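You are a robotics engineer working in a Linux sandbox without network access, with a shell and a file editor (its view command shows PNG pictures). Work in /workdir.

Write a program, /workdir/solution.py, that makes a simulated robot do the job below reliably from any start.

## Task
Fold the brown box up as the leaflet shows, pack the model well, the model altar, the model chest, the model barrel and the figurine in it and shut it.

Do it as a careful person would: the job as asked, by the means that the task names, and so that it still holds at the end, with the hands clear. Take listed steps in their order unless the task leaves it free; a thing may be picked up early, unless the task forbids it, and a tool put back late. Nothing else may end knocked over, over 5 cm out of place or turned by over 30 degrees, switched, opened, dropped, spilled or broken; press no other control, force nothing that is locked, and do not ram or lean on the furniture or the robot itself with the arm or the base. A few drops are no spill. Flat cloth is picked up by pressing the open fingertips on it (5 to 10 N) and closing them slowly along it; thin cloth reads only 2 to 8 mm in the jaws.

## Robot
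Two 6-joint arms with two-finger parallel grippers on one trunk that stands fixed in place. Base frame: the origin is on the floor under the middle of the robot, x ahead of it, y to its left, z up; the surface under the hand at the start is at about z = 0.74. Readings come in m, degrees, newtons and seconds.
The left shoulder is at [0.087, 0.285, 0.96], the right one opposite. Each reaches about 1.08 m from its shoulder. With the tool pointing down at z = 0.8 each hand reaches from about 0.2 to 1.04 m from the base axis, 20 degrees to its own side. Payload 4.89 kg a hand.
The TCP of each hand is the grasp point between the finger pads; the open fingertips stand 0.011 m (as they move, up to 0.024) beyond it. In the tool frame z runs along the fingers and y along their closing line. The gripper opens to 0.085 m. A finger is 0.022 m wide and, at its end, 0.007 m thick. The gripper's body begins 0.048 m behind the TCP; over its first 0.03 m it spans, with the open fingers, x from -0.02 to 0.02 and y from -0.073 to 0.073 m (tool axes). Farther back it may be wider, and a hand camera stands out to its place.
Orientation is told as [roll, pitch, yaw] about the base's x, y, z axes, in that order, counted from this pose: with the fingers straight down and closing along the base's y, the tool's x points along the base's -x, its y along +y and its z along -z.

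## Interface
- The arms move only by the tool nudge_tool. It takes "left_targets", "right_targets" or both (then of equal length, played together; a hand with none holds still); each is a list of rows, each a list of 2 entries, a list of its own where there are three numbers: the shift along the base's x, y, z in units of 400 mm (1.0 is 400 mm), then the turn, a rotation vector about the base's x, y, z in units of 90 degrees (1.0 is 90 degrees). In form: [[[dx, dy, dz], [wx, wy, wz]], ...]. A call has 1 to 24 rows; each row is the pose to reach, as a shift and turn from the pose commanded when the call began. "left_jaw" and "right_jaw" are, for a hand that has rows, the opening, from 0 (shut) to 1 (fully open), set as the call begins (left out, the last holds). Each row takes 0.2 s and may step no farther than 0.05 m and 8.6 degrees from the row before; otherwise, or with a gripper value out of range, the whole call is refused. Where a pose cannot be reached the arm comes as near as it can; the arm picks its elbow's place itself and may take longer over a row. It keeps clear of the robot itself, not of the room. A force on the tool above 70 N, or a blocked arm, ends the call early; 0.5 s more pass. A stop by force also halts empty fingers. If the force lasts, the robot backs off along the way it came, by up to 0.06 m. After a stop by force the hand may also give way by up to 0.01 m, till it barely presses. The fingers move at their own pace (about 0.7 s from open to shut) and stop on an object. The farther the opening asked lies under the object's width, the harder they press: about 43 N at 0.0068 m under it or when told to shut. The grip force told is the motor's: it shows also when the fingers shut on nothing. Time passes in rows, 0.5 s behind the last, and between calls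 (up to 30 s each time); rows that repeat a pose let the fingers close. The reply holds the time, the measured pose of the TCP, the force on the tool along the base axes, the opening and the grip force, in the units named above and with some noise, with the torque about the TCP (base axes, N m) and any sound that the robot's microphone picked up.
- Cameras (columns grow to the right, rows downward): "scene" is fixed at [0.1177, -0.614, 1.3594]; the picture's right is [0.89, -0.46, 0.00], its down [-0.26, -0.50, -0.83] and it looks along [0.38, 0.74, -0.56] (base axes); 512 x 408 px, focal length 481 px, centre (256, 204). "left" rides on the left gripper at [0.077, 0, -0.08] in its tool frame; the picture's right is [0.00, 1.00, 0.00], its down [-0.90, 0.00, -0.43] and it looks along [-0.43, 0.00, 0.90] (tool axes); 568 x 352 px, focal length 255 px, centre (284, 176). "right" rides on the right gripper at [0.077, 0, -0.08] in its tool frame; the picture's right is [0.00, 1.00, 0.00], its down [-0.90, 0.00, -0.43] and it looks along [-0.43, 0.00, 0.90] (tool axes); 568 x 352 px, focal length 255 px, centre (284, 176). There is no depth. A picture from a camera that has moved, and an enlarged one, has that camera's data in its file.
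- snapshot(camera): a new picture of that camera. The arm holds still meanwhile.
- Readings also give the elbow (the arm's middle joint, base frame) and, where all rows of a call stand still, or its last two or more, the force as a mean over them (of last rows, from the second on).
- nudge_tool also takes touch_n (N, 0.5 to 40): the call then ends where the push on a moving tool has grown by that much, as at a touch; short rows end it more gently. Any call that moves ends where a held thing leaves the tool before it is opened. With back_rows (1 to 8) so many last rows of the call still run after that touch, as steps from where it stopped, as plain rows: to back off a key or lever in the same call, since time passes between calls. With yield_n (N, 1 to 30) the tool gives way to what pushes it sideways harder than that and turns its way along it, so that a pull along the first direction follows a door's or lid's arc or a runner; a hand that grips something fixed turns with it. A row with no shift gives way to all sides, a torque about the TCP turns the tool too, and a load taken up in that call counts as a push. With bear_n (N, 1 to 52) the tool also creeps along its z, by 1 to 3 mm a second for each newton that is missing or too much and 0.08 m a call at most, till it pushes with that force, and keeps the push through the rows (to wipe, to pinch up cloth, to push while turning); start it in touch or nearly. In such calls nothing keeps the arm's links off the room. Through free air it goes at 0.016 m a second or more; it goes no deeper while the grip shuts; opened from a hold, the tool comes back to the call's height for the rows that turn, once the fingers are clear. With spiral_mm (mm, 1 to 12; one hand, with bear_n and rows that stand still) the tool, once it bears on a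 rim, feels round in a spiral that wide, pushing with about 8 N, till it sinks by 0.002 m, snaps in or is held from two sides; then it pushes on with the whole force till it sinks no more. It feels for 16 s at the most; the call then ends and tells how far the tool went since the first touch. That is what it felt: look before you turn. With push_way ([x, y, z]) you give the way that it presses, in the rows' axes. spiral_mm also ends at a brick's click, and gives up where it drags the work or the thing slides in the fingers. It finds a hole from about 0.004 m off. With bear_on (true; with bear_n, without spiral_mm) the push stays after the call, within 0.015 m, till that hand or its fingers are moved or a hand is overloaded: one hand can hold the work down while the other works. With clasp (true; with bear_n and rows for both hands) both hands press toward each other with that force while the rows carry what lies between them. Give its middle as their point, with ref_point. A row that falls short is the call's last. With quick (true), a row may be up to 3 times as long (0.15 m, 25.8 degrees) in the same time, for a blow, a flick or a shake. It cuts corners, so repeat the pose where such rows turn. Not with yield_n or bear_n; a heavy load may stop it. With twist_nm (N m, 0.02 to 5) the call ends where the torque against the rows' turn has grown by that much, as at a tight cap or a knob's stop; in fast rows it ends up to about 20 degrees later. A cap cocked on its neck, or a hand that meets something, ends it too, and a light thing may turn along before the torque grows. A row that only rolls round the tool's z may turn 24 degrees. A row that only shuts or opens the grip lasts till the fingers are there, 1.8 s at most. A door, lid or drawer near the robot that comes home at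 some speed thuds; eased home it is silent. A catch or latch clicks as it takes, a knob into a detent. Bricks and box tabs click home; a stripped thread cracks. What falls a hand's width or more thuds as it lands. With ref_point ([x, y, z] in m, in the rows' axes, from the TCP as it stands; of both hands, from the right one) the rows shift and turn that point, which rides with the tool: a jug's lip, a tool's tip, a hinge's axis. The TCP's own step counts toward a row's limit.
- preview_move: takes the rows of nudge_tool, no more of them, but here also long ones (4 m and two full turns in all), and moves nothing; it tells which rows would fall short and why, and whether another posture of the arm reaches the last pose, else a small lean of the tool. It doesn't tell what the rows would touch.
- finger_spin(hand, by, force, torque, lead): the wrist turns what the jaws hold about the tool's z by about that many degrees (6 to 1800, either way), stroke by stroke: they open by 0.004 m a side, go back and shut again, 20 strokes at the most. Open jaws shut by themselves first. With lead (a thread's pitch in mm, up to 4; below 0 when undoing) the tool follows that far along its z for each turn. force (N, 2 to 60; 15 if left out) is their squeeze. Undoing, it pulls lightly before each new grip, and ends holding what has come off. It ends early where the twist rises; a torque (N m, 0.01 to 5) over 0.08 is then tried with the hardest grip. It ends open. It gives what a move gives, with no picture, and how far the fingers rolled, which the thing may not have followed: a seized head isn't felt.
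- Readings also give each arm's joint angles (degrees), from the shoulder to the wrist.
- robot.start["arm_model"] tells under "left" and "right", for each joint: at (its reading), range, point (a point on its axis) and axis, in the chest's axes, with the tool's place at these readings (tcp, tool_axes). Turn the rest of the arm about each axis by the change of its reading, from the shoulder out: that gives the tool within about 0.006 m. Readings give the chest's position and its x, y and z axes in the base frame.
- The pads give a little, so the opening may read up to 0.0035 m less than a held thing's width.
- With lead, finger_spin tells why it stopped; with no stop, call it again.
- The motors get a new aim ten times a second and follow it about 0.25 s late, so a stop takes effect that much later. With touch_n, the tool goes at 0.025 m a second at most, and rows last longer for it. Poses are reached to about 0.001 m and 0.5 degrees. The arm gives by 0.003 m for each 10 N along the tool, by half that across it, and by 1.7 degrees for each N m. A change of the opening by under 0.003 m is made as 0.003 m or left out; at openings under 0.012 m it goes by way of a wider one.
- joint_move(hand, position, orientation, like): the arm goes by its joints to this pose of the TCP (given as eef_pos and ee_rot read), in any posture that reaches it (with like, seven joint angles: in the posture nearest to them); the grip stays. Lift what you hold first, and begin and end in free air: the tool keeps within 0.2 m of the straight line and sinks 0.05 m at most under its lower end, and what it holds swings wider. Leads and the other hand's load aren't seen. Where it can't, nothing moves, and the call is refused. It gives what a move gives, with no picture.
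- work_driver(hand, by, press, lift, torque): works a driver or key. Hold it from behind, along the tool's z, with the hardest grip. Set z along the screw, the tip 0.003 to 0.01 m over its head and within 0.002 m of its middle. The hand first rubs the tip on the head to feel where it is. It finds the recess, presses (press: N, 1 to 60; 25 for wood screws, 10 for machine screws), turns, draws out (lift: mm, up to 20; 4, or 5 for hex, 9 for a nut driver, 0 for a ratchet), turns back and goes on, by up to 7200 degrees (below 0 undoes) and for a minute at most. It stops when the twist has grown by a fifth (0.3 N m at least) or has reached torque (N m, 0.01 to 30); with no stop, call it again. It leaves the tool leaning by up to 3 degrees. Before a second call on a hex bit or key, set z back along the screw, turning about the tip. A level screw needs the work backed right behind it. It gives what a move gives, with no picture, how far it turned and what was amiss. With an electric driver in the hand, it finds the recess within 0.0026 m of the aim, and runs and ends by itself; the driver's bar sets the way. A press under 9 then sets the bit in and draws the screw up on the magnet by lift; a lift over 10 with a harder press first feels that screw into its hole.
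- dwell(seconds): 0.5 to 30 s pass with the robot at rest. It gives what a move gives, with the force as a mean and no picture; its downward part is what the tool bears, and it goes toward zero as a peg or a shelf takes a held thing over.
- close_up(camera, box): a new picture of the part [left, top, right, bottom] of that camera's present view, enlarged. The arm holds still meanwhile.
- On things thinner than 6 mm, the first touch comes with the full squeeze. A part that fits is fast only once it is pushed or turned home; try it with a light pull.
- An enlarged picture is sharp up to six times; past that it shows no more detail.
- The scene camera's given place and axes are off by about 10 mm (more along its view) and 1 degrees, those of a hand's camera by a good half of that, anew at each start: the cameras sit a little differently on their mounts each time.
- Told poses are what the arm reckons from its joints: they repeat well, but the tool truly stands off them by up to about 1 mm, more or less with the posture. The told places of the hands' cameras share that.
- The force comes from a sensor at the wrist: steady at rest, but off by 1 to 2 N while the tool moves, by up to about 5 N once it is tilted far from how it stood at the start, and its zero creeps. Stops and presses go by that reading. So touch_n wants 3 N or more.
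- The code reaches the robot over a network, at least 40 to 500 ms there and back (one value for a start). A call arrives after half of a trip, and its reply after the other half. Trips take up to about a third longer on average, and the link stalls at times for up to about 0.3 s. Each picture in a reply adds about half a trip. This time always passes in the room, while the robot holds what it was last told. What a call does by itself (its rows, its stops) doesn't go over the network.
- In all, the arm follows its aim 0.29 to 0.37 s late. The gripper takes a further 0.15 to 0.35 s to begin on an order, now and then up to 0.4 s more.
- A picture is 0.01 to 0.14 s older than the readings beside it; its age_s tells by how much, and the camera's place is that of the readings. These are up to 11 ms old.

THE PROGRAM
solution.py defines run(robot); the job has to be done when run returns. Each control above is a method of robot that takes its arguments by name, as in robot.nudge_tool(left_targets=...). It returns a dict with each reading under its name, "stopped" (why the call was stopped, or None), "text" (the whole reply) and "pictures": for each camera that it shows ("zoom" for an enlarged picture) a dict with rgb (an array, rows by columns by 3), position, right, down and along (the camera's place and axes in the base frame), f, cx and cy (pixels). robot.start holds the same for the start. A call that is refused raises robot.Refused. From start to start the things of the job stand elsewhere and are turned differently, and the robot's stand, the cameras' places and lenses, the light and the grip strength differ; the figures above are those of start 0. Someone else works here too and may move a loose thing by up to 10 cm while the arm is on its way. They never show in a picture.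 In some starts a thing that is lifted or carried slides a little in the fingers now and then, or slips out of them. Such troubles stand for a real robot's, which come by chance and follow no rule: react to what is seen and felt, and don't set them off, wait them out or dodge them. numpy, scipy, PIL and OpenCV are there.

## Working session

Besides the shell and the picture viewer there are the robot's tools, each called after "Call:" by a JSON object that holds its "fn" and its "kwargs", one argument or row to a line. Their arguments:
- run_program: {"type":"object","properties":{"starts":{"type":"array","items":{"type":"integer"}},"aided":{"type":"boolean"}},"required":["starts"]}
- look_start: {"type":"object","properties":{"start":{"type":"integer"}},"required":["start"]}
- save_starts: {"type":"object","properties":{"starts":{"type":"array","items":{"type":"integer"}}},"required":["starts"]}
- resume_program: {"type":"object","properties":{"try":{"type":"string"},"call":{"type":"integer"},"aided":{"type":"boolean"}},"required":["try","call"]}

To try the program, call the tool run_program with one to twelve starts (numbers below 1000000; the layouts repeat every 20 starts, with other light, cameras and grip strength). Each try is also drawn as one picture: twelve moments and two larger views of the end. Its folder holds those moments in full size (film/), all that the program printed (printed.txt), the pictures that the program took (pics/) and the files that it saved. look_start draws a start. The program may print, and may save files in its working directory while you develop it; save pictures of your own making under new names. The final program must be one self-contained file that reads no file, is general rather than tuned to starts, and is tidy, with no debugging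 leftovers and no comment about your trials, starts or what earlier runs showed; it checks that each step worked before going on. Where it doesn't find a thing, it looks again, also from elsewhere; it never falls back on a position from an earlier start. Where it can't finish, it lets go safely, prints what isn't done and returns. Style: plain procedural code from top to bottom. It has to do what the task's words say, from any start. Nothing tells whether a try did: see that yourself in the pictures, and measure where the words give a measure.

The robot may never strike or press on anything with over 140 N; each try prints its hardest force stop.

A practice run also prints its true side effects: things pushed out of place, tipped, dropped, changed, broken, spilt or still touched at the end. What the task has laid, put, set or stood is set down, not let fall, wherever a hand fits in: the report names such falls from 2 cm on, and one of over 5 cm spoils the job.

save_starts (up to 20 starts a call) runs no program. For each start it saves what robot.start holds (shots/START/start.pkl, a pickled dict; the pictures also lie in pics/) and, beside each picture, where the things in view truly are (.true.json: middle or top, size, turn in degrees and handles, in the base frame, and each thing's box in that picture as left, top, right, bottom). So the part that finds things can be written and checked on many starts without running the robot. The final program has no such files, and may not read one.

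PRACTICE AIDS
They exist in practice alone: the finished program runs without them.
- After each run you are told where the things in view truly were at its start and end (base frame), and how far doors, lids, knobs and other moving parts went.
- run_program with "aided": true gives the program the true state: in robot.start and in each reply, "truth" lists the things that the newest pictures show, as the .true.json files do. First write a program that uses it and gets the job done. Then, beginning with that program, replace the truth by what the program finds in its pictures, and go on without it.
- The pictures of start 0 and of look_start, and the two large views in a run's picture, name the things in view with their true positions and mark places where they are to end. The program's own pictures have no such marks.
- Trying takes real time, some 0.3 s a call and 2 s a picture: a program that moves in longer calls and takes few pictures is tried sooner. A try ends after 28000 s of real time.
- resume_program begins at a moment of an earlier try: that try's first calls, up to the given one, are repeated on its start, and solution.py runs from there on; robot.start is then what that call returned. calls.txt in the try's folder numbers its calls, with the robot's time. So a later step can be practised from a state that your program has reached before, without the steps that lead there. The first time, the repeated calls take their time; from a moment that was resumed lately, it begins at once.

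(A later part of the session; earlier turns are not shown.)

View /tmp/both.png

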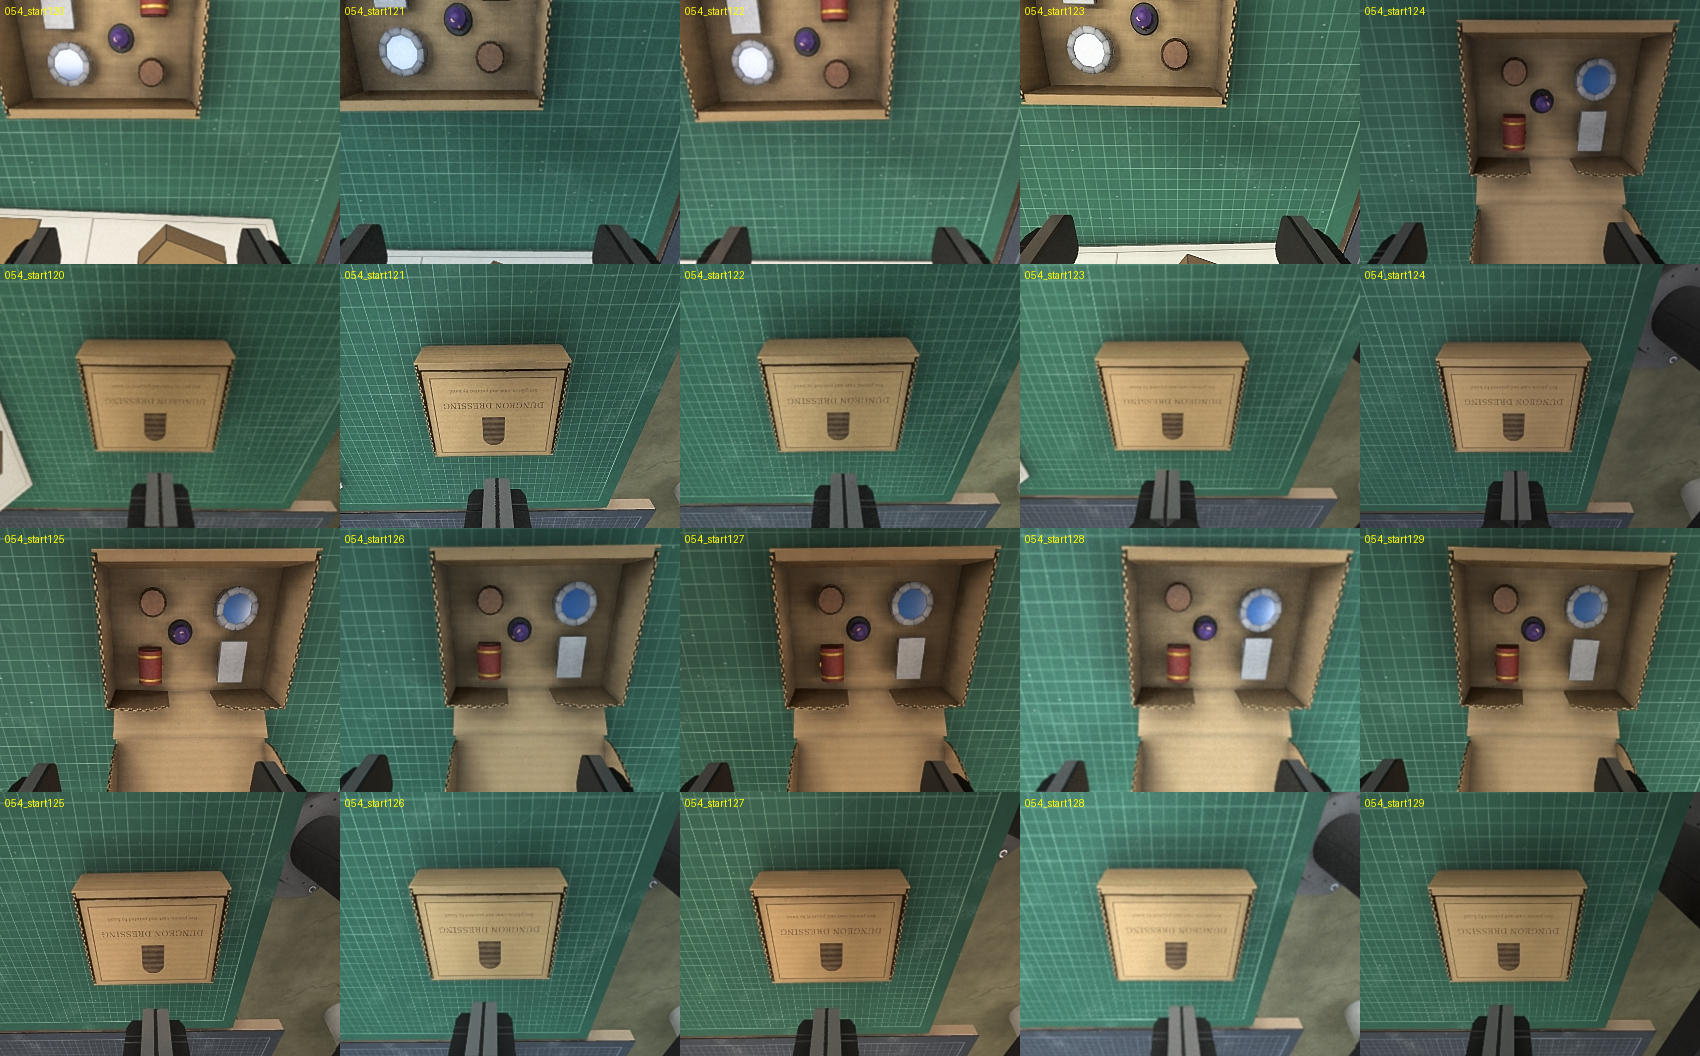

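```bash
cd /workdir && python3 - <<'E'
import glob,os
from PIL import Image,ImageDraw
out=Image.new('RGB',(568*2,352*2))
for i,s in enumerate((121,123)):
    ps=sorted(glob.glob(f'/workdir/runs/054_start{s}/pics/*.png'),key=lambda p:int(os.path.basename(p).split('_')[0]))
    for j,k in enumerate((-8,-7)):
        im=Image.open(ps[k]).convert('RGB'); ImageDraw.Draw(im).text((5,5),f'{s} {os.path.basename(ps[k])}',fill=(255,255,0))
        out.paste(im,(j*568,i*352))
out.save('/tmp/two.png')
E
```

```text
(no output)
```

View /tmp/two.png

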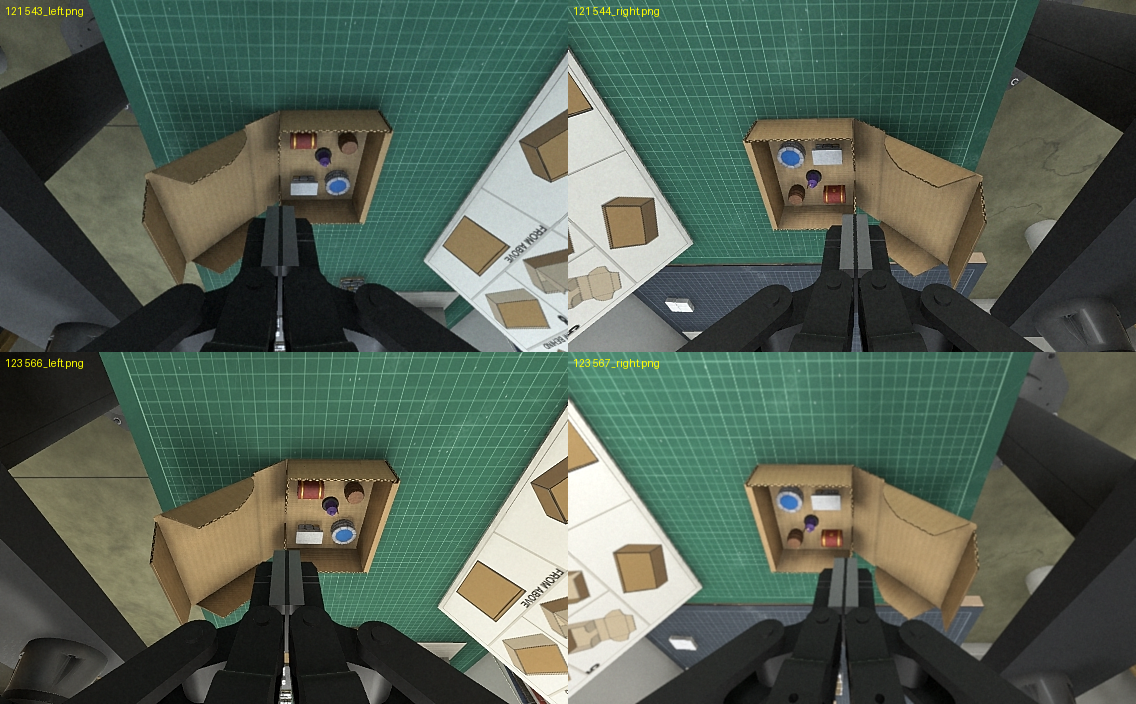

